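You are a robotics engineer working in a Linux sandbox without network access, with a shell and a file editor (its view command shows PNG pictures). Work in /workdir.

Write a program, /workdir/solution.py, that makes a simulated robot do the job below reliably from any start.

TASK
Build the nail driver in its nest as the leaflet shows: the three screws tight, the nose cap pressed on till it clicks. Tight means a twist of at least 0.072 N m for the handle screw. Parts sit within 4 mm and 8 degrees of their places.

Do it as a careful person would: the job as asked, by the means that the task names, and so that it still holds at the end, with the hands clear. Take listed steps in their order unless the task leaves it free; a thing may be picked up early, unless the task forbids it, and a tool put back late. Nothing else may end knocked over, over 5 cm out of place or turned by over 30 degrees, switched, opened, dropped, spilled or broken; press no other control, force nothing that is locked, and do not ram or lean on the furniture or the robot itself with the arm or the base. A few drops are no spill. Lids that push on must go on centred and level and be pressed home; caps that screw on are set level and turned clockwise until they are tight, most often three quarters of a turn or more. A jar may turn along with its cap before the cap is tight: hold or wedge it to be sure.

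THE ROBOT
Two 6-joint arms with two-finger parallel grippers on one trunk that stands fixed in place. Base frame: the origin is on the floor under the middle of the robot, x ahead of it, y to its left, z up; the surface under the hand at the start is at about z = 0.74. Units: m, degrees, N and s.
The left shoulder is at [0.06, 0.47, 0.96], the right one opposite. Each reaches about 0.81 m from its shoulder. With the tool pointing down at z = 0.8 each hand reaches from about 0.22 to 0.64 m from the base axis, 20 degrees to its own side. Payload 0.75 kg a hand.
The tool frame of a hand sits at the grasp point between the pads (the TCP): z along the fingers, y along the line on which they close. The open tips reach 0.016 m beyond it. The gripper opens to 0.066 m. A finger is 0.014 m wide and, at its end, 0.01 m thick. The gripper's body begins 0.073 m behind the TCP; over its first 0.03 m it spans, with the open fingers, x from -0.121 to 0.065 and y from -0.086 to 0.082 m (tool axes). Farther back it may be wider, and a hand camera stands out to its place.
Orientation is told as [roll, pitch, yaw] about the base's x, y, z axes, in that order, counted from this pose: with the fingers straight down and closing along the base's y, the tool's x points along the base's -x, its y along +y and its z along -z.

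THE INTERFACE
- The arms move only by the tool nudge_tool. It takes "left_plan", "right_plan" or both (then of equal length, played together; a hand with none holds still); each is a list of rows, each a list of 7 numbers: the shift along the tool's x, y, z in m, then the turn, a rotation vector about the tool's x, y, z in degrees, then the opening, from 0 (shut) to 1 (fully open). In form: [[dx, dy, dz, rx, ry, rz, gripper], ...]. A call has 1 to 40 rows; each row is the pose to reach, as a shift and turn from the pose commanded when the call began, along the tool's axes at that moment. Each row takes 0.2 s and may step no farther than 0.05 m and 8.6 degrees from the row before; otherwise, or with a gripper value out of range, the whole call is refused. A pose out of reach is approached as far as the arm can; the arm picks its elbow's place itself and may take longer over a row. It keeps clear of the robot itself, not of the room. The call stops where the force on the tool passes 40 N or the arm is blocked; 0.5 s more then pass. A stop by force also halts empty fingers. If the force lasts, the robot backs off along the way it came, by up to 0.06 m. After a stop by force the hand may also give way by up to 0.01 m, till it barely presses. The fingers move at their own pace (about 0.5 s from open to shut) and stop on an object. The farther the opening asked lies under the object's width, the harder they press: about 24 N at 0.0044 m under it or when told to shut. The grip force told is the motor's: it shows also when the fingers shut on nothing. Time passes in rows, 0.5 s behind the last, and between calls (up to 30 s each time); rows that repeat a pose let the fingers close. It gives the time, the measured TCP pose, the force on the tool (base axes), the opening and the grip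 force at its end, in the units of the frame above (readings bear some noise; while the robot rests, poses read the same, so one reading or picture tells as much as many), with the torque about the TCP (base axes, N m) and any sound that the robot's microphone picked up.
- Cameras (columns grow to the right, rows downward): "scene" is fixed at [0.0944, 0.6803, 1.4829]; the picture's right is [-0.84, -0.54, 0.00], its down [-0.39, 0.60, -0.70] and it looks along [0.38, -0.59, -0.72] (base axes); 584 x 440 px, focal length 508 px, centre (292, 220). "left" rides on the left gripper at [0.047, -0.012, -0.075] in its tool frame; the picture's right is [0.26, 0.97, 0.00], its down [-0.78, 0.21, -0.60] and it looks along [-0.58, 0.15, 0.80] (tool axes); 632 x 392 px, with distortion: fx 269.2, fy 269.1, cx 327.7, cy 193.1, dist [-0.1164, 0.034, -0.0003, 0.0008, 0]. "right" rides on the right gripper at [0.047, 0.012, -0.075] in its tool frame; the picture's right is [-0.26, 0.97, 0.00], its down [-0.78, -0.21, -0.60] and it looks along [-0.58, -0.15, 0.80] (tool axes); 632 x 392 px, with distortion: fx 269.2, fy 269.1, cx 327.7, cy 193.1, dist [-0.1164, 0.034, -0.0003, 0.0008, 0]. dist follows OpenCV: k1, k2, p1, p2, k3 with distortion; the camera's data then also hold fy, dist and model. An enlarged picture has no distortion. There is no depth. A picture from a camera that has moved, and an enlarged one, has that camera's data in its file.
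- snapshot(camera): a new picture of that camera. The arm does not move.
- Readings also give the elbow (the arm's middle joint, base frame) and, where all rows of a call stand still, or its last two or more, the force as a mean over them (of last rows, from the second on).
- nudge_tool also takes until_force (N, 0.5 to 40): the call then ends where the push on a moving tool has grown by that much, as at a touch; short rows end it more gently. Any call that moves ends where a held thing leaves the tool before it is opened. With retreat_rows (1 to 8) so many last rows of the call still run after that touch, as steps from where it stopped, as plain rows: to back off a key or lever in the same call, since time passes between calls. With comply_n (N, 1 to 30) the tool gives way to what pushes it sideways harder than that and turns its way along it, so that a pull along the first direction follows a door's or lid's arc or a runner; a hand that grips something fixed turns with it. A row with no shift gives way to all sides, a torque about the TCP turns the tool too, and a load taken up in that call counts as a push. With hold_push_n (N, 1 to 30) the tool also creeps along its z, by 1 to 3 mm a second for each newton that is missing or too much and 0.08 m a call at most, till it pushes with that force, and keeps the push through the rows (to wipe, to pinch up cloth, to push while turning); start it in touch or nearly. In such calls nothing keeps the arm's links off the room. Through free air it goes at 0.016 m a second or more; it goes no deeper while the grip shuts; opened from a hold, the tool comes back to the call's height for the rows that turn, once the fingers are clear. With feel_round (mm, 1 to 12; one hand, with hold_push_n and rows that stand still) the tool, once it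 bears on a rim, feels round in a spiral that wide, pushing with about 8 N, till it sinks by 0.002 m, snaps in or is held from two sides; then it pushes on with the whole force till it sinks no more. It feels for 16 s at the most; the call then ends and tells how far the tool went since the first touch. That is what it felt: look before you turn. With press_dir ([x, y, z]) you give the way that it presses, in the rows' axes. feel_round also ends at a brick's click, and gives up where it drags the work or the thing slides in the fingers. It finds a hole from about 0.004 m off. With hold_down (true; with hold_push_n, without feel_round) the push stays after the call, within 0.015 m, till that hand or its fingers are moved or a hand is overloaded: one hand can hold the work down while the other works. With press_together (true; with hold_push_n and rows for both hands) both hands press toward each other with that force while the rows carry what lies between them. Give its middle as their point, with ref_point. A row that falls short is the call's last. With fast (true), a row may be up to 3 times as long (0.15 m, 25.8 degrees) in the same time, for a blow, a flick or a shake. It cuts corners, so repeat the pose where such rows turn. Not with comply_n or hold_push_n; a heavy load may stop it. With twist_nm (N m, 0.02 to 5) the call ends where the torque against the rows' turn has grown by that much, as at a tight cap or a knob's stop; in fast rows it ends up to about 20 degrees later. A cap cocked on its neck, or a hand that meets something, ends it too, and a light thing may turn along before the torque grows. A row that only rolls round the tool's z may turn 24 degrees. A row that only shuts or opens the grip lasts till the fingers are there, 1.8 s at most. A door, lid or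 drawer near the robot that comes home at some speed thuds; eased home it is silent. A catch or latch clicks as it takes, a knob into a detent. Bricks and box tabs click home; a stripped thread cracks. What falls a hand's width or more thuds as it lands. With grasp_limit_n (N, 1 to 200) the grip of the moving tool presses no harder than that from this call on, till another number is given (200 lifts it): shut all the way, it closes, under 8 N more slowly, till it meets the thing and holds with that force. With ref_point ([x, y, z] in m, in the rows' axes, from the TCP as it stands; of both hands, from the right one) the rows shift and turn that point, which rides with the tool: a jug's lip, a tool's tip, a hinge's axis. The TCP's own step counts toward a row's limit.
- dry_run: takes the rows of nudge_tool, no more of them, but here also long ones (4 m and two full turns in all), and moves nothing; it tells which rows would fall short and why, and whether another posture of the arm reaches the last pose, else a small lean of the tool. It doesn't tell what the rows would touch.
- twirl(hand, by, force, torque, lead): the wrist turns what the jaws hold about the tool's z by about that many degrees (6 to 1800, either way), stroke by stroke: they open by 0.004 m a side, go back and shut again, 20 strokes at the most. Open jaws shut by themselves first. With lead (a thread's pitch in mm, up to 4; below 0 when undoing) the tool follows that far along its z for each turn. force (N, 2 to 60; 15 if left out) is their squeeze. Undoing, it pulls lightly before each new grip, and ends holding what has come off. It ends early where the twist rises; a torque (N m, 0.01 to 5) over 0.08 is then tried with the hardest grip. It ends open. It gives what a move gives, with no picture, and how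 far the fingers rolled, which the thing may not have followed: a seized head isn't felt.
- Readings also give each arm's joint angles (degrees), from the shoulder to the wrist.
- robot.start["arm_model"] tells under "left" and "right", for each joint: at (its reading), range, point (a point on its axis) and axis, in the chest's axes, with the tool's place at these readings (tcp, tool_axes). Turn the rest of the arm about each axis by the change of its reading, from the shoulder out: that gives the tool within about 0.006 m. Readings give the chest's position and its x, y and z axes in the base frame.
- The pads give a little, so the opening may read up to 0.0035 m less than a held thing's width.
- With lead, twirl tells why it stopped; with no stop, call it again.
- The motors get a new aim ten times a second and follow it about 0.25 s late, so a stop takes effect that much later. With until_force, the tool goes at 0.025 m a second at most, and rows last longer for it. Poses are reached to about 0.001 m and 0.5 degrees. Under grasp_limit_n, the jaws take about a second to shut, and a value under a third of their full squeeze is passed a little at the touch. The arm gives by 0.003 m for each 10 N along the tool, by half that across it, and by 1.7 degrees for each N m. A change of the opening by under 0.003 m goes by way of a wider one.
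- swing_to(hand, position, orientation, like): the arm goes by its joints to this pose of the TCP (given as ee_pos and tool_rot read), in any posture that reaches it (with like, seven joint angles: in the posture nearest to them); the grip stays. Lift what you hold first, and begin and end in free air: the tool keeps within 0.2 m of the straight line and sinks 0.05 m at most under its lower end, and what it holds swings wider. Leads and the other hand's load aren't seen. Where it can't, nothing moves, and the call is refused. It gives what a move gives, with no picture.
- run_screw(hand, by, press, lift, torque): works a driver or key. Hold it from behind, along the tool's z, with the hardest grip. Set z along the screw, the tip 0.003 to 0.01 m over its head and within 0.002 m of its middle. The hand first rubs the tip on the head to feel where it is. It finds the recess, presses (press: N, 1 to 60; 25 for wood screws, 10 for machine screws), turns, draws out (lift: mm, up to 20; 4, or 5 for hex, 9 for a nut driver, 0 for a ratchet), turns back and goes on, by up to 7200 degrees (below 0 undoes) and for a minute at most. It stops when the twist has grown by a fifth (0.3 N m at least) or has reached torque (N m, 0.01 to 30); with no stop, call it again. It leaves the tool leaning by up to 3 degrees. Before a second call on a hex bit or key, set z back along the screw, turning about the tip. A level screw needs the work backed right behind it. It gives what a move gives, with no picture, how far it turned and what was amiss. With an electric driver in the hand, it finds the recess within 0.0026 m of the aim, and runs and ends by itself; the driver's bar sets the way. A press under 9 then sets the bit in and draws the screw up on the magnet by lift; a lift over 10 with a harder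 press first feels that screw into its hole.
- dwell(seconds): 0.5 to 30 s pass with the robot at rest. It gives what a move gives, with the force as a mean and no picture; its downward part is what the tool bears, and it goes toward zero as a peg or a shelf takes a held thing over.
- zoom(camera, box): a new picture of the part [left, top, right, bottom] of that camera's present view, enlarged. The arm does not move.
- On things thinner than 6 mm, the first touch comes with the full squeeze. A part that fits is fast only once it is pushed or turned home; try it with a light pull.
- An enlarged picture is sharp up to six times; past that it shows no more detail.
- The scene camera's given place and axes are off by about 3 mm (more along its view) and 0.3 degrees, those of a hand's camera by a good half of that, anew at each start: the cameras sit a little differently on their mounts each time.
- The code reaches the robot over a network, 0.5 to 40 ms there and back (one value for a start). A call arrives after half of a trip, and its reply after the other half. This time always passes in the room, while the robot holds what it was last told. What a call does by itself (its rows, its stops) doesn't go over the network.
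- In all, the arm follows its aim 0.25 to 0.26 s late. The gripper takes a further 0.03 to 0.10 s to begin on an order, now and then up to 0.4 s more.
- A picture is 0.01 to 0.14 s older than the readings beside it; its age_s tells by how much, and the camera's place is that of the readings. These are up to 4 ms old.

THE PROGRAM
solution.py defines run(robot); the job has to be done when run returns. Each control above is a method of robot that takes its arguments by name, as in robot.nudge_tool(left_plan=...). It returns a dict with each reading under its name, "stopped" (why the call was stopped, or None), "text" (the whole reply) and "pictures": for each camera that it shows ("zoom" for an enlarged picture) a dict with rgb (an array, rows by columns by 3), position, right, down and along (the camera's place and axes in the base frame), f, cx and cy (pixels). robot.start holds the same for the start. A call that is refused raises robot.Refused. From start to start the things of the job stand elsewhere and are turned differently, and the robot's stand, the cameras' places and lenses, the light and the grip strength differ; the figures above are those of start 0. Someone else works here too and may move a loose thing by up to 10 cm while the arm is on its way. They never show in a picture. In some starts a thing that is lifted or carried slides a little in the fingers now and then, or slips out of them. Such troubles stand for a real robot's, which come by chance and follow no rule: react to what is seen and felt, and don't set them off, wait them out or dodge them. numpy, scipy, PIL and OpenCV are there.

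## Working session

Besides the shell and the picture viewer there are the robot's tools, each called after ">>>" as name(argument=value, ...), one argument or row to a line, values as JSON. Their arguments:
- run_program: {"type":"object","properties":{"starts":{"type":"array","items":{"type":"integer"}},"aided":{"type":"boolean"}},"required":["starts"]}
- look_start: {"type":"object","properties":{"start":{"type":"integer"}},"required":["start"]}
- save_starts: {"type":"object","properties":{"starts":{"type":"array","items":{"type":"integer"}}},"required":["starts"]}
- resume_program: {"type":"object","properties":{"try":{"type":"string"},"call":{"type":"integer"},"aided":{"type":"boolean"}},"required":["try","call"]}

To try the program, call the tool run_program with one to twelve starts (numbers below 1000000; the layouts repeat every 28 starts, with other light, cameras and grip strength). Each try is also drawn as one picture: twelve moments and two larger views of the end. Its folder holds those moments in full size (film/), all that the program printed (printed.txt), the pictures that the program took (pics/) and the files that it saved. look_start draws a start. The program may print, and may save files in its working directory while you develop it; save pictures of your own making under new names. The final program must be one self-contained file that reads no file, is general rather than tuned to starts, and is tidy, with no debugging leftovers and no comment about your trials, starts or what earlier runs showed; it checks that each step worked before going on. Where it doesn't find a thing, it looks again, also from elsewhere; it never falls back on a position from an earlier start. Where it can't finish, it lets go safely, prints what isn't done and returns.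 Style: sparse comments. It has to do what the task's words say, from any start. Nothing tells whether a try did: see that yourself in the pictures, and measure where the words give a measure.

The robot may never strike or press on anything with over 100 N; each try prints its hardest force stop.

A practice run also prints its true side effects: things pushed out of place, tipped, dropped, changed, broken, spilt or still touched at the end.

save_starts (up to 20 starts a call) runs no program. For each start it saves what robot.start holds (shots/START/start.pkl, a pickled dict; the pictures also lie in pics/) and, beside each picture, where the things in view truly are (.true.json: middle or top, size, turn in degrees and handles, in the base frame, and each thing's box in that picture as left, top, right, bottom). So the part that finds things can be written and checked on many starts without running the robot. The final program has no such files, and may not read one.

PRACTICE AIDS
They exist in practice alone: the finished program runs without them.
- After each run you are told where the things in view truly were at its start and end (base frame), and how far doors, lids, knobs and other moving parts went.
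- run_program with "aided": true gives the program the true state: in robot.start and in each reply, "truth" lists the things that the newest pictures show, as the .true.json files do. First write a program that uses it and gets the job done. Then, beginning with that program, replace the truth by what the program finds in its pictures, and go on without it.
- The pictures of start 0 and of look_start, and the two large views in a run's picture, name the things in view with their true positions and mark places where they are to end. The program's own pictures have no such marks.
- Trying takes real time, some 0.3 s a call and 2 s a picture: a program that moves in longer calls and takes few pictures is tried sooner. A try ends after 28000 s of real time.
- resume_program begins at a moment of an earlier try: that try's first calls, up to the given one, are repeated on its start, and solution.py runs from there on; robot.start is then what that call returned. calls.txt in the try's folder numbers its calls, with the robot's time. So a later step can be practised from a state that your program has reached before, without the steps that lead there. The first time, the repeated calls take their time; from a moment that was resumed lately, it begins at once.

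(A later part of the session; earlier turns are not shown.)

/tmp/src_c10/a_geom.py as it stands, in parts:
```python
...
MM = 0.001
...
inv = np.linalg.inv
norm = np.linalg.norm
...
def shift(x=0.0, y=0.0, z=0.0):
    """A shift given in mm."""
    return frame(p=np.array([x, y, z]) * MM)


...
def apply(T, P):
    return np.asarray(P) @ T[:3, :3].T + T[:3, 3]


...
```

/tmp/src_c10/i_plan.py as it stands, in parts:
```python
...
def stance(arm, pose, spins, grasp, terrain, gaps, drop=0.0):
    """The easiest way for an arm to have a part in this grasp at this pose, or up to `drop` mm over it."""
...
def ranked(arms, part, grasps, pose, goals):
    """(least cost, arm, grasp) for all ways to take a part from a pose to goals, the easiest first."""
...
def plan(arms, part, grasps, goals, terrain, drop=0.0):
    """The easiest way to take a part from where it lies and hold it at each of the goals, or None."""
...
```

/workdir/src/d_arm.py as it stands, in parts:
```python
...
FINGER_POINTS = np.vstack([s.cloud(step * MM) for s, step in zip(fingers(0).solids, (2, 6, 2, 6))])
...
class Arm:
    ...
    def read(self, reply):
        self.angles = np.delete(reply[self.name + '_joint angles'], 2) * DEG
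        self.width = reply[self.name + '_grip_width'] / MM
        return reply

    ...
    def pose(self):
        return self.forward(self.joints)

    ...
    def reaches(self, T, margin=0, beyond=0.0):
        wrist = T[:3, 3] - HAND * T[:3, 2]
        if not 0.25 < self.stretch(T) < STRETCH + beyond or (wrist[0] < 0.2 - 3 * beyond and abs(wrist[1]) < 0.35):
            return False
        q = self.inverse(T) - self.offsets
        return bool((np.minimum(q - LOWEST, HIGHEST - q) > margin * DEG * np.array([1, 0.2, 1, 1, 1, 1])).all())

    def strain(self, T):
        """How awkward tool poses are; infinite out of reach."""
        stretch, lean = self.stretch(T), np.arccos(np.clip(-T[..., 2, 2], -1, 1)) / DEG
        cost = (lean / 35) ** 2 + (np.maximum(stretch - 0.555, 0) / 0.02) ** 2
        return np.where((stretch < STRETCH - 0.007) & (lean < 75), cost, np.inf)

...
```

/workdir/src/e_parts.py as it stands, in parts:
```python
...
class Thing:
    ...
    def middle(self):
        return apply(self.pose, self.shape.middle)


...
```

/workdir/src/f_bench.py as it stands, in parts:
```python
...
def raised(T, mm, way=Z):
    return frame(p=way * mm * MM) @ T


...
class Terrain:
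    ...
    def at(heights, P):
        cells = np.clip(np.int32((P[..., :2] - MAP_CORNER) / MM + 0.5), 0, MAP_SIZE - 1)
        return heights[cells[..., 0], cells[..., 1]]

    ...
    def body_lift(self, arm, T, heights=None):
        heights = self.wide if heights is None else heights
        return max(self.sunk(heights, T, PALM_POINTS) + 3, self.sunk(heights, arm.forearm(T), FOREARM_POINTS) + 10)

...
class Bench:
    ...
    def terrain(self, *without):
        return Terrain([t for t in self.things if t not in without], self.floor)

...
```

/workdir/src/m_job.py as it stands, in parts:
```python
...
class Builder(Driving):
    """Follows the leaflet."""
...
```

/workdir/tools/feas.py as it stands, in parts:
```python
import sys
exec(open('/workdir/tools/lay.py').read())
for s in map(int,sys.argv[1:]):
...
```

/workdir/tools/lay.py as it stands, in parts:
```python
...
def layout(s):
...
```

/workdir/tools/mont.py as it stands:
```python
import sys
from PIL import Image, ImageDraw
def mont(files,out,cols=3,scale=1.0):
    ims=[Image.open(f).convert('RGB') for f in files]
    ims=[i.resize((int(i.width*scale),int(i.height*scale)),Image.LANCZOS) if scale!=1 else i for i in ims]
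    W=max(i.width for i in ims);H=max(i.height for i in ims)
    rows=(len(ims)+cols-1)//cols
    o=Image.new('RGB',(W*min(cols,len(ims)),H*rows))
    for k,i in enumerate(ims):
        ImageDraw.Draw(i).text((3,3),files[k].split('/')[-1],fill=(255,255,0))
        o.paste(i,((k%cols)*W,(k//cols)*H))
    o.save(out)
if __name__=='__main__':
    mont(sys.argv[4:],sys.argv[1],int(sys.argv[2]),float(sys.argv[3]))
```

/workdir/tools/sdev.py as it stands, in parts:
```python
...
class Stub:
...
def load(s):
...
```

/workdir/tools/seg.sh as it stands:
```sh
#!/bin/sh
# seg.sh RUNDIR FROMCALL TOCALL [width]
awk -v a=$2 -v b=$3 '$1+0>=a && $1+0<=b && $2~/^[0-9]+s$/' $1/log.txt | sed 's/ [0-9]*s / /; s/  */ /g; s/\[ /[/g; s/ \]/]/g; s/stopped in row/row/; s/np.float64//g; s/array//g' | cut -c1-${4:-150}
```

```bash
cd /workdir; for s in 140 142 143 147 153 158 162; do echo -n "$s: "; grep -h -A3 SLIDE runs/039_start$s/log.txt | grep -E "pick miss" | sed 's/.*pick miss \[.* \([-0-9.]*\) *\] width /z\1 w/' | tr '\n' ';'; echo; done; tools/seg.sh runs/039_start150 202 228 140; tools/seg.sh runs/039_start156 236 305 140
```

```text
140: z-0.38 w0.0;z-0.52 w0.0;z-0.45 w0.0;z0.47 w14.5;z-1.88 w0.0;z w0.0;z-1.47 w0.2;z-1.03 w0.0;
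142: z1.76 w0.0;z w0.1;z-0.09 w0.2;z0.38 w0.3;z0.82 w14.4;z0.37 w0.0;z0.83 w0.0;z-1.53 w0.0;
143: z0.12 w16.8;z1.34 w16.7;z0.41 w15.8;z-0.63 w15.9;
147: z0.47 w16.9;z-1.89 w0.0;z w16.0;
153: z0.33 w16.0;z-0.32 w0.0;z-0.26 w0.4;z-0.47 w0.0;z1.09 w15.6;
158: z-0.76 w0.0;z0.73 w15.8;z0.62 w15.0;z-0.73 w0.0;z0.12 w15.1;z-0.28 w0.0;z-0.74 w0.0;
162: z-1.02 w0.1;z0.45 w14.3;z-0.54 w0.1;z-0.01 w0.0;z-0.06 w0.1;z0.42 w15.6;z-0.55 w14.5;z-0.64 w0.0;z-0.67 w14.6;z-1.17 w0.0;z w0.1;z0.78 w15.1;z-0.24 w0.0;z-0.68 w0.0;
202 TRUTH pegged half True [-0.57 -0.37 0.] T[0, 3, 0] t0 y-90.0
202 CHECKPOINT tube cpu 77 {'swing_to': 2, 'nudge_tool': 472, 'zoom': 109}
202 PLAN tube ('right', 0.37, 6, 0.0, ([0.08, 0.34, -0.94]), ([0.09, 0. , -1.]))
205 sight tube 0.61 [0.33 0.54 -0.01 0.16 -0.21 0.24]
209 pick miss [0.01 -0.09 -0.01] width 16.3
211 lifted [0.56] [1.41 -0.12 1.15 -0.1 -0.03 0.05]
212 STOP row 9 (right hand): the held thing left the tool; the commanded pose is now the measured one 0.504 (['stopped in row 9 (right hand)
212 LOST tube Lost [([0.563, -0.104, 0.787], 90, 11.0)]
212 FIND tube [442.14 -104.41 819.8]
219 inspect tube [442.14 -104.41 819.8] 6 0.60 1.0
219 PLAN tube ('right', 3.09, 6, 0.0, ([0.35, -0.57, -0.74]), ([0.42, -0.17, -0.89]))
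221 sight tube 0.38 [2.78 -7.98 -0.21 -0.05 -0.02 -0.68]
221 LOST tube Lost [([0.563, -0.106, 0.762], 90, -170.0)]
221 FIND tube [434.44 -67.47 758.]
227 inspect tube [434.44 -67.47 758.] 5 0.56 1.0
227 PLAN tube None
227 ASIDE tube inf None
227 Traceback (most recent call last):
228 UNDONE ['the tube is not in its place', 'the buffer is not in its place', 'the ram is not in its place', 'the ram spring is not in its p
228 CHECKPOINT end cpu 183 {'swing_to': 3, 'nudge_tool': 554, 'zoom': 121}
228 FINAL pegged half T[0, 0, 0] t0 y-90.0
228 FINAL tube T[-22, 152, -1] t90 y-170.0
228 FINAL buffer T[242, 108, -4] t90 y11.0
228 FINAL ram T[43, 85, -6] t90 y11.0
228 FINAL ram spring T[163, 98, -6] t90 y11.0
228 FINAL button spring T[291, 157, -11] t90 y11.0
228 FINAL button T[242, 29, -16] t0 y-89.0
228 FINAL drilled half T[-268, 150, -22] t0 y151.0
228 FINAL screw T[23, -48, -10] t0 y47.0
228 FINAL screw T[-59, -5, -16] t0 y21.0
228 FINAL screw T[92, 8, -10] t0 y110.0
228 FINAL cap T[38, 174, -4] t90 y11.0
236 TRUTH buffer True [-0.09 0. 0.] T[-1, -1, -1] t90 y-180.0
236 CHECKPOINT ram cpu 88 {'swing_to': 1, 'nudge_tool': 530, 'zoom': 148}
236 PLAN ram ('left', 1.23, 6, 4.0, ([0.08, -0.26, -0.96]), ([0.09, 0. , -1.]))
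238 sight ram 0.58 [-0.3 2.02 -1.89 0.16 -0.15 0.08]
244 pick miss [-0.62 -0.59 0.66] width 16.9
246 lifted [0.96] [0.47 0.17 1.62 0.11 0.66 0.44]
247 STOP row 14 (left hand): the held thing left the tool; the commanded pose is now the measured one 0.470 (['stopped in row 14 (left hand)
247 LOST ram Lost [([0.471, 0.0, 0.781], 90, 3.0)]
251 check ram 8 [0.27] [0.15 0.12 0.15 0.11 0.15 0.09 0.16 0.17 0.17 0.11 0.16 -0.01 0.02] [0. 0. 6.] T[-72, 224, -14] t90 y13.0
254 check ram 0 [0.15 0.28] [0.21 0.18 0.21 0.17 0.13 0.14 0.19 0.21 0.2 0.08 0.12 0.03 0.05] [0. 0. 0.] T[-72, 224, -14] t90 y13.0
257 check ram 1 [0.25 0.35] [0.27 0.3 0.27 0.28 0.2 0.19 0.27 0.22 0.21 0.04 0.08 0.06 0.04] [-8. 0. 0.] T[-72, 224, -14] t90 y13.0
257 TRUTH ram None [0. 0. 0.] T[-72, 224, -14] t90 y13.0
257 FIND ram [355.19 90.13 802.66]
263 inspect ram [355.19 90.13 802.66] 3 0.34 False
279 inspect ram [324. 46. 748.75] 4 0.14 False
286 inspect ram [572. 138. 748.75] 3 0.55 1.0
286 PLAN ram ('left', 1.22, 6, 4.0, ([0.08, -0.26, -0.96]), ([0.09, 0. , -1.]))
288 sight ram 0.49 [0.68 0.9 -0.67 -0.01 -0.04 -1.]
295 pick miss [-0.84 1.7 -3.14] width 15.0
296 STOP row 3 (left hand): the held thing left the tool; the commanded pose is now the measured one 0.552 (['stopped in row 3 (left hand): 
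296 LOST ram Lost [([0.586, 0.14, 0.749], 90, 13.0)]
296 FIND ram [574.3 156.28 773.03]
304 inspect ram [574.3 156.28 773.03] 3 0.58 1.0
304 PLAN ram None
304 ASIDE ram inf None
304 Traceback (most recent call last):
305 UNDONE ['the ram is not in its place', 'the ram spring is not in its place', 'the button spring is not in its place', 'the button is not
305 CHECKPOINT end cpu 158 {'swing_to': 3, 'nudge_tool': 692, 'zoom': 178}
305 FINAL pegged half T[0, 0, 0] t0 y-90.0
305 FINAL tube T[-1, 1, 0] t90 y-179.0
305 FINAL buffer T[-1, -1, -1] t90 y-180.0
305 FINAL ram T[-72, 232, -14] t90 y2.0
305 FINAL ram spring T[188, 112, -6] t90 y2.0
305 FINAL button spring T[318, 155, -10] t90 y2.0
305 FINAL button T[191, 19, -16] t0 y-2.0
305 FINAL drilled half T[-288, 245, -22] t0 y78.0
305 FINAL screw T[-46, -39, -10] t0 y126.0
305 FINAL screw T[77, -61, -10] t0 y126.0
305 FINAL screw T[61, 26, -10] t0 y126.0
305 FINAL cap T[74, 176, -4] t90 y-178.0
```

```bash
cd /workdir; sed -n '14,135p;180,200p' src/g_survey.py; tools/seg.sh runs/039_start161 325 413 120 | grep -v check | head -30
```

```text
def joined(*members):
    """One shape from (shape, pose) pairs."""
    return Shape([Solid(apply(T, s.corners) / MM, s.look)
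                  for shape, T in members for s in shape.solids])


class Survey:
    """Pictures taken from high up, laid over one another."""

    def __init__(self, bench, shots):
        self.bench = bench
        self.views = [bench.recall(shot) for shot in shots]
        self.masks = [view.clear() for view in self.views]

    def mosaic(self, z, images):
        """The mean of one image for each view, as they lie on the level z."""
        total, count = 0, 0.5
        for view, mask, image in zip(self.views, self.masks, images):
            back = inv(view.pose)
            plane = np.c_[back[:3, 1] * CELL, back[:3, 0] * CELL, apply(back, [*GRID[0, 0], z])]
            H = np.vstack([view.f * plane[:2] + np.outer(view.centre, plane[2]), plane[2]])
            laid = cv2.warpPerspective(cv2.blur(np.dstack([image * mask, mask]), (2, 2)), H, GRID.shape[1::-1],
                                       flags=cv2.WARP_INVERSE_MAP + cv2.INTER_LINEAR)
            laid *= (GRID @ back[2, :2] + back[2, 2] * z + back[2, 3] > 0)[..., None]
            total, count = total + laid[..., 0], count + laid[..., 1]
        return total / count

    def tinted(self, look, enough):
        """For each view, how much more than the table it shows a colour."""
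        images = []
        for view, mask in zip(self.views, self.masks):
            tint = np.log(view.soft) @ np.float32(look[:3])
            uv = np.int32(view.project(level(GRID[60:-70:4, ::4].reshape(-1, 2), TABLE)))
            u, v = uv[((uv >= 0) & (uv < view.size)).all(axis=1)].T
            table = (mask * (1 - self.plate(view)))[v, u] > 0
            tint -= np.median(tint[v, u][table]) if table.sum() > 10 else np.inf
            images.append(np.float32(np.clip(tint / enough, -0.3, 1)))
        return images

    def plate(self, view):
        nest = self.bench.nest.pose
        return view.covered([] if nest is None else [(NEST.solids[0], inv(view.pose) @ nest)])

    def specks(self):
        """For each view, where something small is greyer than the wood round it, or unlike the nest's plate."""
        images, band = [], np.ones((11, 11))
        for view, grey in zip(self.views, self.tinted(GREY, 0.35)):
            wide = 2 * int(0.011 * view.f / (view.pose[2, 3] - TABLE)) + 1
            odd = np.log(view.soft / (cv2.medianBlur(view.rgb, wide) + np.float32(10)))
            on_wood = np.minimum(odd @ np.float32(GREY[:3]) / 0.35, grey) * (1 - cv2.dilate(self.plate(view), band))
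            images.append(np.clip(on_wood + 2 * norm(odd, axis=2) * cv2.erode(self.plate(view), band) - 0.15, 0, 1))
        return images

    def spots(self, images, heights, size, count):
        """The places where a patch about `size` mm wide, at these heights over the table, stands out most."""
        mosaic, sigma = np.mean([self.mosaic(TABLE + h * MM, images) for h in heights], axis=0), size * MM / CELL / 3
        n = 2 * int(size) + 9
        mosaic -= np.maximum(*[cv2.morphologyEx(mosaic, cv2.MORPH_OPEN, np.ones(line)) for line in ((1, n), (n, 1))])
        merit = cv2.GaussianBlur(mosaic, (0, 0), sigma) - 0.9 * cv2.GaussianBlur(mosaic, (0, 0), 2.5 * sigma)
        peaks = (merit > 0.01) & (merit == cv2.dilate(merit, np.ones((2 * int(sigma) + 5,) * 2))) & self.bench.on_table(GRID)
        order = np.argsort(-merit[peaks])[:count]
        self.merits = merit[peaks][order]
        return GRID[peaks][order]

    def best_views(self, shape, pose, count):
        """The views that show most of the shape, the nearer ones first."""
        seen = np.array([v.sees(shape, pose) for v in self.views])
        far = np.array([norm(v.pose[:3, 3] - apply(pose, shape.middle)) for v in self.views])
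        return [k for k in np.argsort(far - seen)[:count] if seen[k] > 0.3]

    def examine(self, shape, poses, reach, doubt=(1, 0.2)):
        """Tries the poses in the views that show them best; gives how well the shape shows, and where."""
        views, best = [self.views[k] for k in self.best_views(shape, poses[0], 4)], (0, None)
        for lead in views[:2]:
            pixels = reach * MM * lead.f / norm(lead.pose[:3, 3] - apply(poses[0], shape.middle))
            pose, start = lead.search(shape, poses, pixels)
            seen = lead.fit(shape, pose, loose(shape, pose, reach, 8), max(5, pixels / 8), start)[0]
            pose, shares, places = rested(shape, pose, seen), [], []
            for view in views:
                cov = loose(shape, pose, 2, 2) + unsure(view, pose, *doubt)
                seen, _, share = view.track(shape, [pose], cov, 4 * doubt[0])
                shares.append(share * min(1, 2 * view.sees(shape, pose)))
                places.append(untwist(inv(pose) @ seen))
            score = sum(sorted(shares)[-3:]) / max(2.5, len(shares[:3]))
            if score > best[0]:
                best = score, rested(shape, pose, pose @ twist(np.average(places, 0, np.array(shares) ** 4 + 1e-9)))
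            if score > 0.8:
                break
        return best

    def best(self, shape, groups, reach, enough=0.6, **options):
        """The pose at which the shape shows best among these groups of poses; None if it shows at none."""
        found = 0, None
        for poses in groups:
            found = max(found, self.examine(shape, poses, reach, **options), key=lambda f: f[0])
            if found[0] > 0.8:
                break
        self.score, self.debug = found[0], found
        return found[1] if found[0] > enough else None

    def scan(self, part, point, reach):
        """The poses within `reach` mm of a point in which a part's outline shows best in all views together."""
        terrain, found = self.bench.terrain(part), []
        steps = np.arange(-reach, reach + 1, 1.25) * MM
        shifts = np.dstack([*np.meshgrid(steps, steps), np.zeros((len(steps),) * 2)])
        floors = terrain.at(terrain.exact, point + shifts)
        levels, counts = np.unique(floors.round(4), return_counts=True)
        slopes = []
        for view, mask in zip(self.views, self.masks):
            blur = 0.45 * MM * view.f / norm(view.pose[:3, 3] - point)
            smooth = cv2.GaussianBlur(np.log(view.soft), (0, 0), blur)
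            slopes.append([cv2.Sobel(smooth, -1, *d, ksize=1, scale=-blur) * mask[..., None] for d in ((1, 0), (0, 1))])
        for ground, (attitude, angles) in itertools.product(levels[counts > 0.12 * floors.size], part.rests):
            tried = []
            for pose in turned(part.shape, placed(part.shape, point[:2], ground, attitude), angles):
                score, points = 0, 30
                for view, slope in zip(self.views, slopes):
                    P, _, normals, looks = view.edges(part.shape, inv(view.pose) @ pose, 9)
                    if len(P):
                        uv = np.float32(view.project(apply(pose, P)[:, None] + shifts.reshape(-1, 3)))
                        fall = sum(cv2.remap(s, uv, None, cv2.INTER_LINEAR) * n[:, None, None] for s, n in zip(slope, normals.T))
                        fall = np.moveaxis(fall.reshape(-1, *shifts.shape), -1, 1)
    def find_stand(self):
        spots = self.spots(self.tinted(WOOD, 0.4), [21], 60, 6)
        return self.best(STAND, (turned(STAND, placed(STAND, xy, TABLE), range(0, 360, 8)) for xy in spots), 60, 0.6)

    def candidates(self, part, count):
        """Where a loose part may be, in any way that it can rest: groups of poses, the likeliest first."""
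        terrain, groups = self.bench.terrain(part), []
        images = self.specks() if part.look in (METAL, CHROME) else self.tinted(part.look, 0.6)
        for attitude, angles in part.rests:
            *sides, height = np.ptp(apply(attitude, part.shape.corners), axis=0) / MM
            heights = [0.45 * height, 0.7 * height, height] if height > 25 else [0.7 * height]
            for xy, merit in zip(self.spots(images, heights, 0.8 * np.sqrt(np.prod(sides)), count), self.merits):
                ground = terrain.at(terrain.exact, xy)
                ground = ground if ground < TABLE + 0.009 else TABLE
                groups.append((merit, turned(part.shape, placed(part.shape, xy, ground, attitude), angles)))
        groups.sort(key=lambda g: -g[0])
        self.merits = [g[0] for g in groups]
        return [poses for _, poses in groups]

    def find_part(self, part):
        return self.best(part.shape, self.candidates(part, 5), 8 + 0.25 * np.ptp(part.shape.corners) / MM, 0.6)
325 TRUTH ram True [5.28 0. 0.] T[6, 0, 0] t90 y180.0
325 CHECKPOINT ram_spring cpu 92 {'swing_to': 4, 'nudge_tool': 684, 'zoom': 172}
325 PLAN ram spring None
325 ASIDE ram spring 4.6 ('right', ([554.67, 33.55, 2.8]))
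328 sight ram spring 0.69 [-0.8 2.64 -0.08 0.26 0.1 -0.35]
336 pick miss [0.24 -0.7 -0.87] width 16.6
338 lifted [0.69] [1.78 0.06 -1.12 -0.01 -0.08 0.17]
341 set down [0.74] [0.31 -0.01 -0.76 0.02 -0.2 -0.16]
344 set down [-0.81 0.53 -1.36]
346 TRUTH [([0.494, -0.392, 0.764], 91, 128.0)]
346 FIND ram spring [499.96 -389.63 748.8]
352 inspect ram spring [499.96 -389.63 748.8] 3 0.66 1.0
352 PLAN ram spring ('right', 6.97, 6, 5.2, ([-0.71, 0. , -0.71]), ([-0.7 , -0.09, -0.7]))
355 sight ram spring 0.00 [-0.01 -0. 0. -0. 0. -5.]
355 LOST ram spring Lost [([0.403, -0.429, 0.749], 90, 116.0)]
355 FIND ram spring [495.93 -388.7 748.8]
361 inspect ram spring [495.93 -388.7 748.8] 3 0.00 False
377 inspect ram spring [412. -426. 748.8] 3 0.62 1.0
377 PLAN ram spring ('right', 9.1, 3, 5.2, ([-0.64, 0.42, -0.64]), ([-0.7 , -0.09, -0.7]))
379 sight ram spring 0.78 [-0.42 -0.7 1.48 -0.04 0.21 -0.69]
387 pick miss [-6.14 1.44 -6.43] width 0.1
389 LOST ram spring Lost [([0.403, -0.429, 0.749], 90, 116.0)]
389 FIND ram spring [404.33 -428.9 748.8]
395 inspect ram spring [404.33 -428.9 748.8] 3 0.31 False
412 inspect ram spring [392. -398. 748.8] 3 0.67 1.0
412 PLAN ram spring None
412 ASIDE ram spring inf None
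412 Traceback (most recent call last):
413 UNDONE ['the ram spring is not in its place', 'the button spring is not in its place', 'the button is not in its pla
413 CHECKPOINT end cpu 154 {'swing_to': 4, 'nudge_tool': 950, 'zoom': 210}
```

```bash
cd /workdir; python3 tools/mont.py /tmp/m.png 3 0.65 runs/039_start156/v0286*.jpg runs/039_start156/v0288*.jpg $(ls runs/039_start156/v0304*.jpg | head -1) $(ls runs/039_start150/v0219*.jpg | head -1)
```

```text
(no output)
```

View /tmp/m.png

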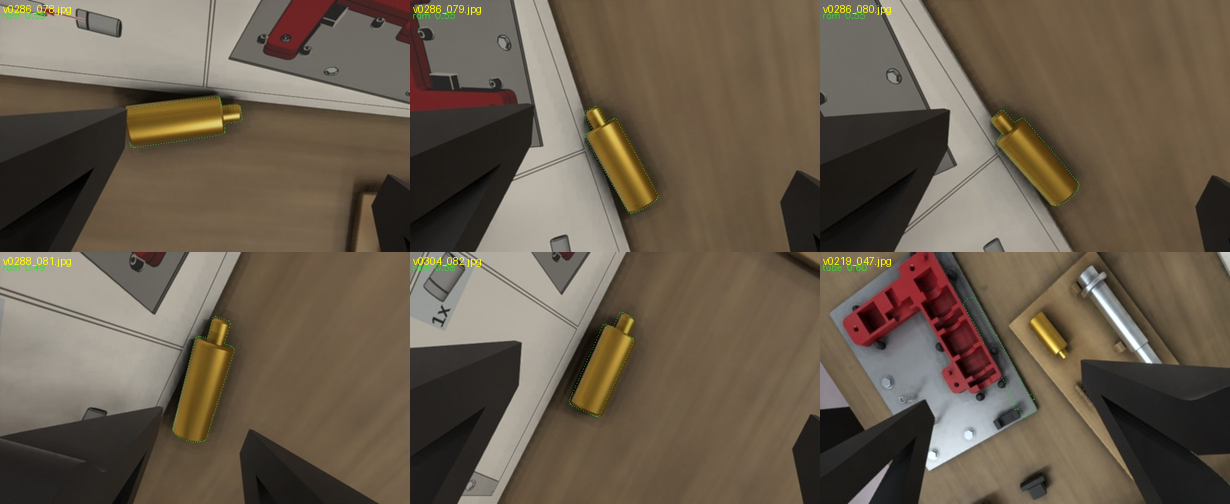

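```bash
cd /workdir; tools/seg.sh runs/039_start143 655 1150 200 | grep -E "rise|peck|tip|put back|press 11" | sed 's/ax\[.*\] turn/turn/; s/(\[\], .*//; s/ y-*[0-9.]*$//' | cut -c1-105 | awk '!/put back/ || ++n%3==1' | head -64
```

```text
682 peck [0.68 -0.37 0.95] B[0. -2.] z8 sz4 turn -0 yaw 94
696 press 11 [0.09 -3.07] [0.97 -4.02 3.67] B[-2. 2.] z4 sz0 turn -3409 yaw -175 
700 tip [-3.89 -1.28 3.] [0.9 0.69] [0.57 -0.02 -0.49 0.07 -0.01 0.43]
702 rise 0.61 [0.03 0.23 0.1] T[0, 1, 0] t0
738 peck [-0.33 -0.81 1.49] B[0. -1.] z2 sz0 turn -3409 yaw -175
746 press 11 [1.5 0.47] [0.12 0.68 -3.21] B[0. 1.] z5 sz-0 turn -4943 yaw 16 
750 tip [-2.51 0.45 4.57] [0.9 0.68] [0.84 0.1 -0.49 -0.4 1.21 -0.14]
752 rise 0.57 [-0.19 0.38 0.09] T[0, 1, -1] t0
756 rise 0.64 [-0.07 0.06 4.09] T[0, 0, 4] t0
774 peck [-1.78 -1.28 -2.73] B[1. -1.] z8 sz4 turn -4943 yaw -148
776 rise 0.56 [-0.05 -0.39 4.57] T[0, 0, 4] t0
789 peck [-3.28 -2.41 -2.86] B[3. 1.] z9 sz4 turn -4943 yaw -148
791 rise 0.59 [-0.04 -0.45 4.72] T[0, 0, 4] t0
804 peck [-2.47 -0.65 -1.98] B[2. -3.] z8 sz4 turn -5048 yaw 120
806 rise 0.66 [-0.15 -0.44 3.73] T[0, 0, 4] t0
840 peck [-3.25 -2.13 -1.9] B[4. 1.] z9 sz4 turn -5065 yaw 116
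842 rise 0.56 [-0.12 -0.4 3.64] T[0, 0, 4] t0
856 peck [-2.22 -1.31 -1.54] B[0. 0.] z6 sz4 turn -5087 yaw 94
868 press 11 [-0.78 -0.67] [0.77 -0.84 6.52] B[0. 0.] z2 sz-0 turn -8581 yaw 135 
872 tip [-1.45 0.01 2.26] [0.86 0.84] [0.83 -0.06 -0.79 0.16 0.05 -0.02]
874 rise 0.73 [-0.23 0.08 0.14] T[0, 1, -1] t0
877 rise 0.94 [0.41 0.91 9.4] T[0, 0, 4] t0
894 peck [-0.86 0.48 0.49] B[0. 0.] z7 sz4 turn -8589 yaw 133
910 press 11 [0.09 1.47] [0.05 1.72 7.59] B[0. 0.] z2 sz-0 turn -12901 yaw 12 
912 tip [-0.24 0.52 4.01] [0.9] [2.16 -0.03 -1.57 0.08 0.88 -0.39]
914 rise 0.81 [0.01 0.53 2.51] T[1, 0, -1] t0
927 peck [-1.05 0.21 1.23] B[0. 0.] z2 sz-0 turn -12901 yaw 12
937 press 11 [-1.53 0.52] [-0.24 0.69 1.71] B[1. 0.] z2 sz-0 turn -14920 yaw 10 
939 tip [-0.87 0.43 3.26] [0.9] [1.72 0.07 -1.12 -0.35 0.89 0.11]
941 rise 0.83 [-0.08 0.55 2.4] T[1, 0, -1] t0
956 peck [-0.99 -1.45 -0.22] B[0. 0.] z2 sz-0 turn -14921 yaw 10
966 press 11 [0.35 0.19] [-0.39 0.45 3.14] B[0. 0.] z1 sz-0 turn -16916 yaw 10 
968 tip [-1.41 0.31 1.69] [0.85] [0.84 -0.02 -0.33 -0.08 0.23 0.2]
970 rise 0.84 [-0.1 0.48 2.56] T[1, -1, -1] t0
993 peck [-0.75 -0.15 0.84] B[0. 0.] z1 sz-0 turn -16916 yaw 10
1003 press 11 [-1.41 0.06] [-0.76 0.21 0.88] B[1. 0.] z2 sz-0 turn -18788 yaw 8 
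1005 tip [-1.06 0.45 3.4] [0.85] [0.56 -0.06 -0.2 0.13 -0.03 0.09]
1007 rise 0.86 [0.58 0.71 7.04] T[1, -1, -1] t0
1015 peck [-0.41 -1.13 1.77] B[1. -1.] z4 sz-0 turn -18788 yaw 8
1033 press 11 [-1.62 0.39] [-0.2 0.01 5.28] B[0. -1.] z2 sz-0 turn -21112 yaw -4 
1035 tip [-1.38 0.1 2.08] [0.85] [1.51 -0.01 -0.5 -0.03 0.57 0.19]
1037 rise 0.83 [-0.05 0.43 2.63] T[1, -1, -1] t0
1049 peck [-0.83 -0.05 1.48] B[0. 0.] z2 sz-0 turn -21112 yaw -4
1059 press 11 [0.28 -1.11] [1.4 -1.19 2.48] B[0. 0.] z1 sz-0 turn -22709 yaw -16 
1061 tip [-1.55 0.2 1.66] [0.87] [1.1 -0.14 -0.85 0.5 0.12 -0.34]
1063 rise 0.80 [-0.49 0.43 0.61] T[0, 0, -1] t0
1072 put back [-8.21 -4.44 -3.25] [0.87] [0.51 0.01 -0.59 0.03 -0.04 -0.13] B[12. -300.] z30 sz-0 turn -2
1093 put back [-10.68 -7.47 -3.35] [0.87] [0.51 0.01 -0.59 0.03 -0.04 -0.13] B[16. -296.] z30 sz-0 turn -
1107 put back [-10.49 -6.15 -3.78] [0.87] [0.51 0.01 -0.59 0.03 -0.04 -0.13] B[12. -298.] z30 sz-0 turn -
1121 put back [-10.31 -6.44 -3.02] [0.89] [-0.3 -0.03 0.07 0.04 -1.11 0.5] B[10. -297.] z30 sz-0 turn -28
1135 put back [-3.2 -3.45 6.46] [0.89] [-0.3 -0.03 0.07 0.04 -1.11 0.5] B[2. -306.] z20 sz-0 turn -29550 
```

```bash
cd /workdir; tools/seg.sh runs/039_start147 452 548 200 | grep -E "PLAN|align|step|lifted" | sed 's/\] \[[-0-9. ]*\] T/] T/; s/^\([0-9]* align \[[^]]*\] \[[^]]*\]\).*/\1/' | cut -c1-100 | head -24;  tools/seg.sh runs/039_start143 350 403 200 | grep -E "PLAN|step|lifted" | sed 's/\] \[[-0-9. ]*\] T/] T/' | cut -c1-100; tools/seg.sh runs/039_start153 505 556 200 | grep -E "PLAN|step|lifted" | sed 's/\] \[[-0-9. ]*\] T/] T/' | cut -c1-100
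```

```text
455 align [0.15 -0.22 0.76] [0.91 0.81]
458 step 0 [-0.48 -2.36 -8.13] high 7.0 9.3 [0.86 0.75] T[1, 3, 8] t1 y-90.0
461 step 1.5 [-0.36 -4.05 -8.38] high 7.6 9.0 [0.86 0.83] T[1, 4, 8] t1 y-90.0
464 step 2.5 [-1.22 -3.96 -8.04] high 6.7 9.6 [0.88 0.82] T[2, 4, 8] t1 y-90.0
467 step 3.5 [-1.23 -2.41 -7.34] high 7.3 7.4 [0.89 0.79] T[1, 2, 7] t1 y-90.0
474 align [-0.51 0.93 -0.96] [0.9 0.81]
479 align [-0.23 -0.16 0.64] [0.89 0.81]
482 step 0 [-0.05 -0.1 -2.29] high 1.5 2.6 [0.91 0.62] T[0, 0, 2] t0 y-90.0
485 step 1.5 [-0.52 -0.72 -2.27] high 1.9 2.5 [0.89 0.62] T[1, 0, 2] t1 y-90.0
488 step 2.5 [-0.72 -0.46 -3.36] high 2.6 4.2 [0.89 0.68] T[1, 0, 3] t1 y-90.0
491 step 3.5 [-0.88 -0.89 -3.06] high 2.4 3.7 [0.89 0.67] T[1, 0, 3] t1 y-90.0
495 align [-0.72 0.36 -0.81] [0.86 0.67]
498 step 0 [-0.11 -0.7 -1.97] high 0.8 2.8 [0.9 0.58] T[0, 0, 2] t1 y-90.0
501 step 1.5 [-1.04 -1.8 -5.38] high 4.8 6.0 [0.86 0.76] T[1, 1, 5] t1 y-90.0
504 step 2.5 [-0.53 -0.54 -1.73] high 1.4 1.9 [0.89 0.54] T[1, 0, 1] t1 y-90.0
507 step 3.5 [-0.73 -1.09 -2.44] high 1.8 3.1 [0.87 0.61] T[1, 0, 2] t1 y-90.0
514 align [0.6 -0.08 -0.33] [0.92 0.84]
517 step 0 [-0.76 -0.6 -2.69] high 1.9 3.0 [0.89 0.62] T[1, 0, 2] t0 y-90.0
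520 step 1.5 [-0.26 -0.17 -1.85] high 1.1 2.6 [0.88 0.57] T[0, 1, 2] t1 y-90.0
523 step 2.5 [-0.41 -0.7 -1.29] high 0.8 1.5 [0.87 0.49] T[1, 0, 1] t0 y-90.0
526 step 3.5 [-0.5 -1.13 -3.04] high 2.8 3.3 [0.9 0.68] T[0, 1, 3] t1 y-90.0
533 align [-0.61 1.12 -0.83] [0.88 0.82]
538 align [-0.29 -0.24 0.57] [0.86 0.83]
541 step 0 [-0.51 -0.58 -0.73] high 0.2 1.2 [0.89 0.55] T[1, 0, 1] t0 y-90.0
365 step 0 [-1.11 0.97 1.24] high -1.3 -1.1 [0.84 0.15] T[11, -1, 9] t1 y-91.0
368 step 0 [-1.22 -0. 1.55] high -1.9 -1.2 [0.87 0.3] T[4, 0, 10] t2 y-92.0
371 step 0 [1.89 -0.34 -4.48] high 4.3 4.7 [0.85 0.37] T[2, 0, 7] t1 y-89.0
374 step 1.5 [0.23 -2.52 -4.15] high 3.0 5.4 [0.89 0.21] T[3, 2, 7] t3 y-89.0
377 step 2.5 [1.83 0.08 -4.19] high 3.8 4.7 [0.85 0.31] T[2, 0, 7] t0 y-89.0
380 step 3.5 [2.07 -1.02 -4.35] high 4.2 4.6 [0.85 0.31] T[2, 1, 7] t1 y-89.0
388 step 0 [-0.72 -0.52 0.99] high -1.1 -0.9 [0.74 0.21] T[11, 0, 10] t1 y-88.0
391 step 0 [-2.77 1.67 3.04] high -3.6 -2.6 [0.8 0.4] T[6, -1, 8] t1 y-88.0
394 step 0 [-1.13 -0.25 -6.74] high 6.3 7.1 [0.8 0.5] T[1, 1, 7] t1 y-91.0
397 step 1.5 [1.71 0.7 1.14] high -1.4 -1.0 [0.69 0.36] T[0, 0, 0] t2 y-89.0
403 PLAN drilled half ('left', 2.25, 6, 0.0, ([0.34, 0. , -0.94]), ([0.34, 0. , -0.94]))
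519 step 0 [0.81 -0.3 0.91] high -1.2 -0.6 [0.87 0.55] T[6, 0, 8] t5 y-91.0
522 step 0 [-0.75 0.51 1.95] high -2.2 -1.7 [0.77 0.61] T[0, 0, 7] t3 y-91.0
525 step 0 [-2.23 -1.51 -6.72] high 6.6 6.9 [0.78 0.58] T[2, 1, 7] t4 y-91.0
528 step 1.5 [-2.08 -3.03 -6.54] high 6.4 6.7 [0.88 0.52] T[2, 3, 7] t4 y-91.0
531 step 2.5 [-3.92 -0.86 -7.6] high 6.9 8.3 [0.69 0.46] T[3, 1, 7] t4 y-91.0
534 step 3.5 [-2.4 -3.25 -7.63] high 7.3 7.9 [0.73 0.41] T[1, 4, 6] t8 y-90.0
544 step 0 [0.63 0.61 1.06] high -1.3 -0.8 [0.68 0.46] T[5, 0, 7] t9 y-91.0
547 step 0 [-0.43 0.58 3.35] high -3.5 -3.2 [0.66 0.43] T[-1, 0, 4] t8 y-91.0
550 step 0 [-0.86 0.28 -1.24] high 1.0 1.4 [0.71 0.42] T[-1, 1, 0] t8 y-91.0
556 PLAN drilled half ('left', 1.59, 6, 0.0, ([0.09, 0. , -1.]), ([0.09, 0. , -1.]))
```

```bash
cd /workdir
cat > /tmp/f21.py <<'E'
exec(open('/workdir/tools/sdev.py').read())
H={};exec(open('/workdir/tools/harness.py').read().split('def begin')[0].split('def restore')[0].split('class Abort')[0],globals())
def rest(f):
    B=Builder(Stub());st=pickle.load(open(f,'rb'))
    for t,d in zip(B.things,st['things']): t.__dict__.update(d)
    for a,d in zip(B.arms,st['arms']): a.__dict__.update({k:v for k,v in d.items() if k!='held'})
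    B.__dict__.update(st['B']);return B
if __name__=='__main__':
    B=rest('/workdir/runs/039_start161/state_ram_spring.pkl');p=B.spring;goal=B.halves[0].pose@p.home@shift(3);T=B.terrain(p)
    print(p.middle,goal[:3,3],[ (s.middle.round(3)) for s in B.screws])
    for least,arm,g in ranked(B.arms,p,p.grasps,p.pose,[goal])[:14]:
        a=stance(arm,p.pose,p.spins,g,T,(6,3),0);b=stance(arm,goal,p.plays,g,T,(3,),20)
        print('%.1f'%least,arm.name,(g.pose[:3,2]).round(2),(g.pose[:3,3]/MM).round(0),a and round(a.cost,1),b and (round(b.cost,1),round(b.lift,1)))
E
python3 /tmp/f21.py
```

```text
[ 0.57 -0.1   0.76] [0.47 0.11 0.76] [array([0.32, 0.04, 0.75]), array([ 0.34, -0.07,  0.75]), array([ 0.52, -0.02,  0.74])]
2.6 right [-0.5   0.   -0.87] [ 6.  0. 13.] None (np.float64(2.7), np.float64(11.4))
2.7 right [-0.57  0.   -0.82] [ 7.  0. 12.] None (np.float64(2.5), np.float64(10.5))
2.7 right [-0.5   0.   -0.87] [ 1.  0. 16.] None (np.float64(2.8), np.float64(11.5))
2.7 right [-0.42  0.   -0.91] [ 5.  0. 13.] None (np.float64(3.2), np.float64(11.4))
2.8 right [-0.57  0.   -0.82] [ 3.  0. 16.] None (np.float64(2.6), np.float64(10.6))
2.9 right [-0.5   0.   -0.87] [12.  0. 13.] None (np.float64(2.4), np.float64(10.6))
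2.9 right [-0.42  0.   -0.91] [11.  0. 13.] None (np.float64(2.8), np.float64(11.4))
3.0 right [-0.42  0.   -0.91] [-0.  0. 16.] None (np.float64(3.3), np.float64(12.3))
3.0 right [-0.5   0.   -0.87] [ 7.  0. 16.] None (np.float64(2.6), np.float64(11.5))
3.1 right [-0.64  0.   -0.77] [ 9.  0. 11.] None (np.float64(2.5), np.float64(9.6))
3.1 right [-0.57  0.   -0.82] [13.  0. 12.] None (np.float64(2.3), np.float64(9.6))
3.1 right [-0.42  0.   -0.91] [ 6.  0. 16.] None (np.float64(3.0), np.float64(12.3))
3.1 right [-0.64  0.   -0.77] [ 4.  0. 15.] None (np.float64(2.5), np.float64(9.6))
3.2 right [-0.57  0.   -0.82] [ 9.  0. 16.] None (np.float64(2.4), np.float64(9.6))
```

```bash
cd /workdir; cat > /tmp/f22.py <<'E'
exec(open('/tmp/f21.py').read().split("if __name__")[0])
B=rest('/workdir/runs/039_start161/state_ram_spring.pkl');p=B.spring;H=B.halves[0].pose;goal=H@p.home@shift(3);T=B.terrain(p)
def worst(arm,pose,g,F):
    tools=pose@p.spins@g.pose;c=arm.strain(tools)
    for k in np.argsort(c)[:3]:
        t=tools[k];pts=FINGER_POINTS+np.sign(FINGER_POINTS[:,1:2])*Y*(g.width+6)/2*MM;P=apply(t,pts);d=T.at(T.near,P)-P[:,2];i=np.argmax(d)
        print('  c%.1f'%c[k],'reach',arm.reaches(t,4),arm.reaches(raised(t,45),2),'lift %.1f'%(d[i]/MM),(apply(inv(F),P[i])/MM).round(0),'body %.1f'%T.body_lift(arm,t),t[2,:3].round(2))
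R=ranked(B.arms,p,p.grasps,p.pose,[goal])
for least,arm,g in R[:1]+R[9:10]:
    print('pick');worst(arm,p.pose,g,B.board.pose);print('place');worst(arm,goal,g,H)
print([(t.name,(apply(inv(H),t.middle)/MM).round(0)) for t in B.things if t.pose is not None and norm(t.middle-goal[:3,3])<.08])
print(sum(np.isfinite(r[0]) for r in R),[(r[1].name,round(r[0],1)) for r in R if r[1].name=='left'][:3])
E
python3 /tmp/f22.py
```

```text
pick
  c0.8 reach True True lift -4.8 [ -5. -46.  13.] body 113.6 [ 0.5   0.09 -0.86]
  c0.8 reach True True lift -3.6 [ -5. -45.  12.] body 111.8 [ 0.49  0.17 -0.85]
  c0.9 reach True True lift -0.6 [ -5. -43.  11.] body 111.5 [ 0.48  0.26 -0.84]
place
  c1.8 reach True True lift 10.4 [ 54. -10.   7.] body -18.2 [ 0.41  0.57 -0.71]
  c1.9 reach False True lift 11.2 [54. -9.  6.] body -8.8 [ 0.38  0.64 -0.66]
  c2.0 reach True True lift 9.6 [ 54. -11.   7.] body -27.5 [ 0.43  0.5  -0.75]
pick
  c1.3 reach True True lift -6.0 [ -5. -46.  14.] body 150.9 [ 0.64  0.   -0.77]
  c1.3 reach True True lift -4.8 [ -5. -46.  13.] body 152.0 [ 0.64  0.09 -0.76]
  c1.4 reach True True lift -3.7 [ -5. -45.  12.] body 152.2 [ 0.63  0.17 -0.75]
place
  c1.8 reach True True lift 8.6 [ 53. -11.   8.] body -0.2 [ 0.58  0.42 -0.69]
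  c1.9 reach True True lift 7.6 [ 53. -12.   9.] body -0.8 [ 0.6   0.34 -0.72]
  c1.9 reach False True lift 9.5 [ 53. -11.   7.] body 0.9 [ 0.56  0.5  -0.66]
[('nest', array([ 92., -43.,   6.])), ('pegged half', array([ 75., -42.,  11.])), ('buffer', array([25.,  0., 17.])), ('ram', array([102.,  -0.,  17.]))]
72 [('left', np.float64(6.1)), ('left', np.float64(6.1)), ('left', np.float64(6.2))]
```

```bash
cd /workdir; cat > /tmp/f23.py <<'E'
exec(open('/tmp/f21.py').read().split("if __name__")[0])
exec(open('/workdir/tools/lay.py').read().split('\n',1)[1])
def rep(B,p,goal,drops):
    T=B.terrain(p);o=[]
    for d in drops:
        m=plan(B.arms,p,p.grasps,[goal],T,d);o.append('d%g:%s'%(d,'NONE' if m is None else '%s c%.1f l%.1f %s'%(m.arm.name[0],m.cost,m.places[0].lift,m.places[0].tool[2,:3].round(1))))
    print(p.name,*o,flush=True)
B=rest('/workdir/runs/039_start161/state_buffer.pkl');H=B.halves[0].pose
for p in B.parts[2:7]:
    rep(B,p,H@p.home@shift(p.route[-1][0]),(p.drop,9,12));p.pose=H@p.home@shift(6*(p is B.ram))
for s in (15,16):
    B,T=layout(s);H=B.nest.pose;print(s,B.parts[2].middle,B.driver.middle,H[:2,3])
    for p in B.screws: p.pose=None
    for p in B.parts[:2]: p.pose=H@p.home
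    for p in B.parts[2:6]:
        rep(B,p,H@p.home@shift(p.route[-1][0]),(p.drop,9,12));p.pose=H@p.home@shift(6*(p is B.ram))
E
timeout 550 python3 /tmp/f23.py
```

```text
buffer d6.5:NONE d9:NONE d12:NONE
ram d6:r c4.5 l5.2 [ 0.6  0.1 -0.8] d9:r c3.8 l7.4 [ 0.6  0.3 -0.8] d12:r c3.5 l7.4 [ 0.6  0.3 -0.8]
ram spring d6:NONE d9:NONE d12:r c5.7 l11.4 [ 0.3  0.6 -0.8]
button spring d5:NONE d9:NONE d12:NONE
button d2:NONE d9:NONE d12:NONE
15 [ 0.51 -0.1   0.76] [ 0.52 -0.32  0.86] [0.46 0.16]
buffer d6.5:NONE d9:r c6.5 l8.4 [-0.7 -0.3 -0.7] d12:r c5.2 l11.8 [ 0.5  0.6 -0.7]
ram d6:r c4.8 l5.2 [-0.7 -0.1 -0.7] d9:r c4.4 l6.4 [-0.6 -0.2 -0.8] d12:r c4.1 l6.4 [-0.6 -0.2 -0.8]
ram spring d6:r c6.9 l5.2 [-0.7 -0.1 -0.7] d9:r c4.6 l8.6 [ 0.6  0.3 -0.7] d12:r c4.0 l11.4 [ 0.4  0.6 -0.7]
button spring d5:r c4.8 l4.4 [ 0.6  0.3 -0.7] d9:r c3.8 l5.9 [ 0.5  0.4 -0.7] d12:r c3.5 l6.6 [ 0.5  0.5 -0.7]
16 [ 0.47 -0.13  0.76] [ 0.42 -0.27  0.86] [0.38 0.18]
buffer d6.5:l c5.0 l3.0 [-0.6  0.  -0.8] d9:l c4.8 l3.0 [-0.6  0.  -0.8] d12:l c4.7 l3.0 [-0.6  0.  -0.8]
ram d6:l c1.3 l4.0 [ 0.2  0.  -1. ] d9:l c1.0 l4.0 [ 0.2  0.  -1. ] d12:l c0.8 l4.0 [ 0.2  0.  -1. ]
ram spring d6:l c2.9 l4.0 [ 0.5  0.  -0.9] d9:l c2.6 l4.0 [ 0.5  0.  -0.9] d12:l c2.4 l4.0 [ 0.5  0.  -0.9]
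button spring d5:NONE d9:NONE d12:NONE
```

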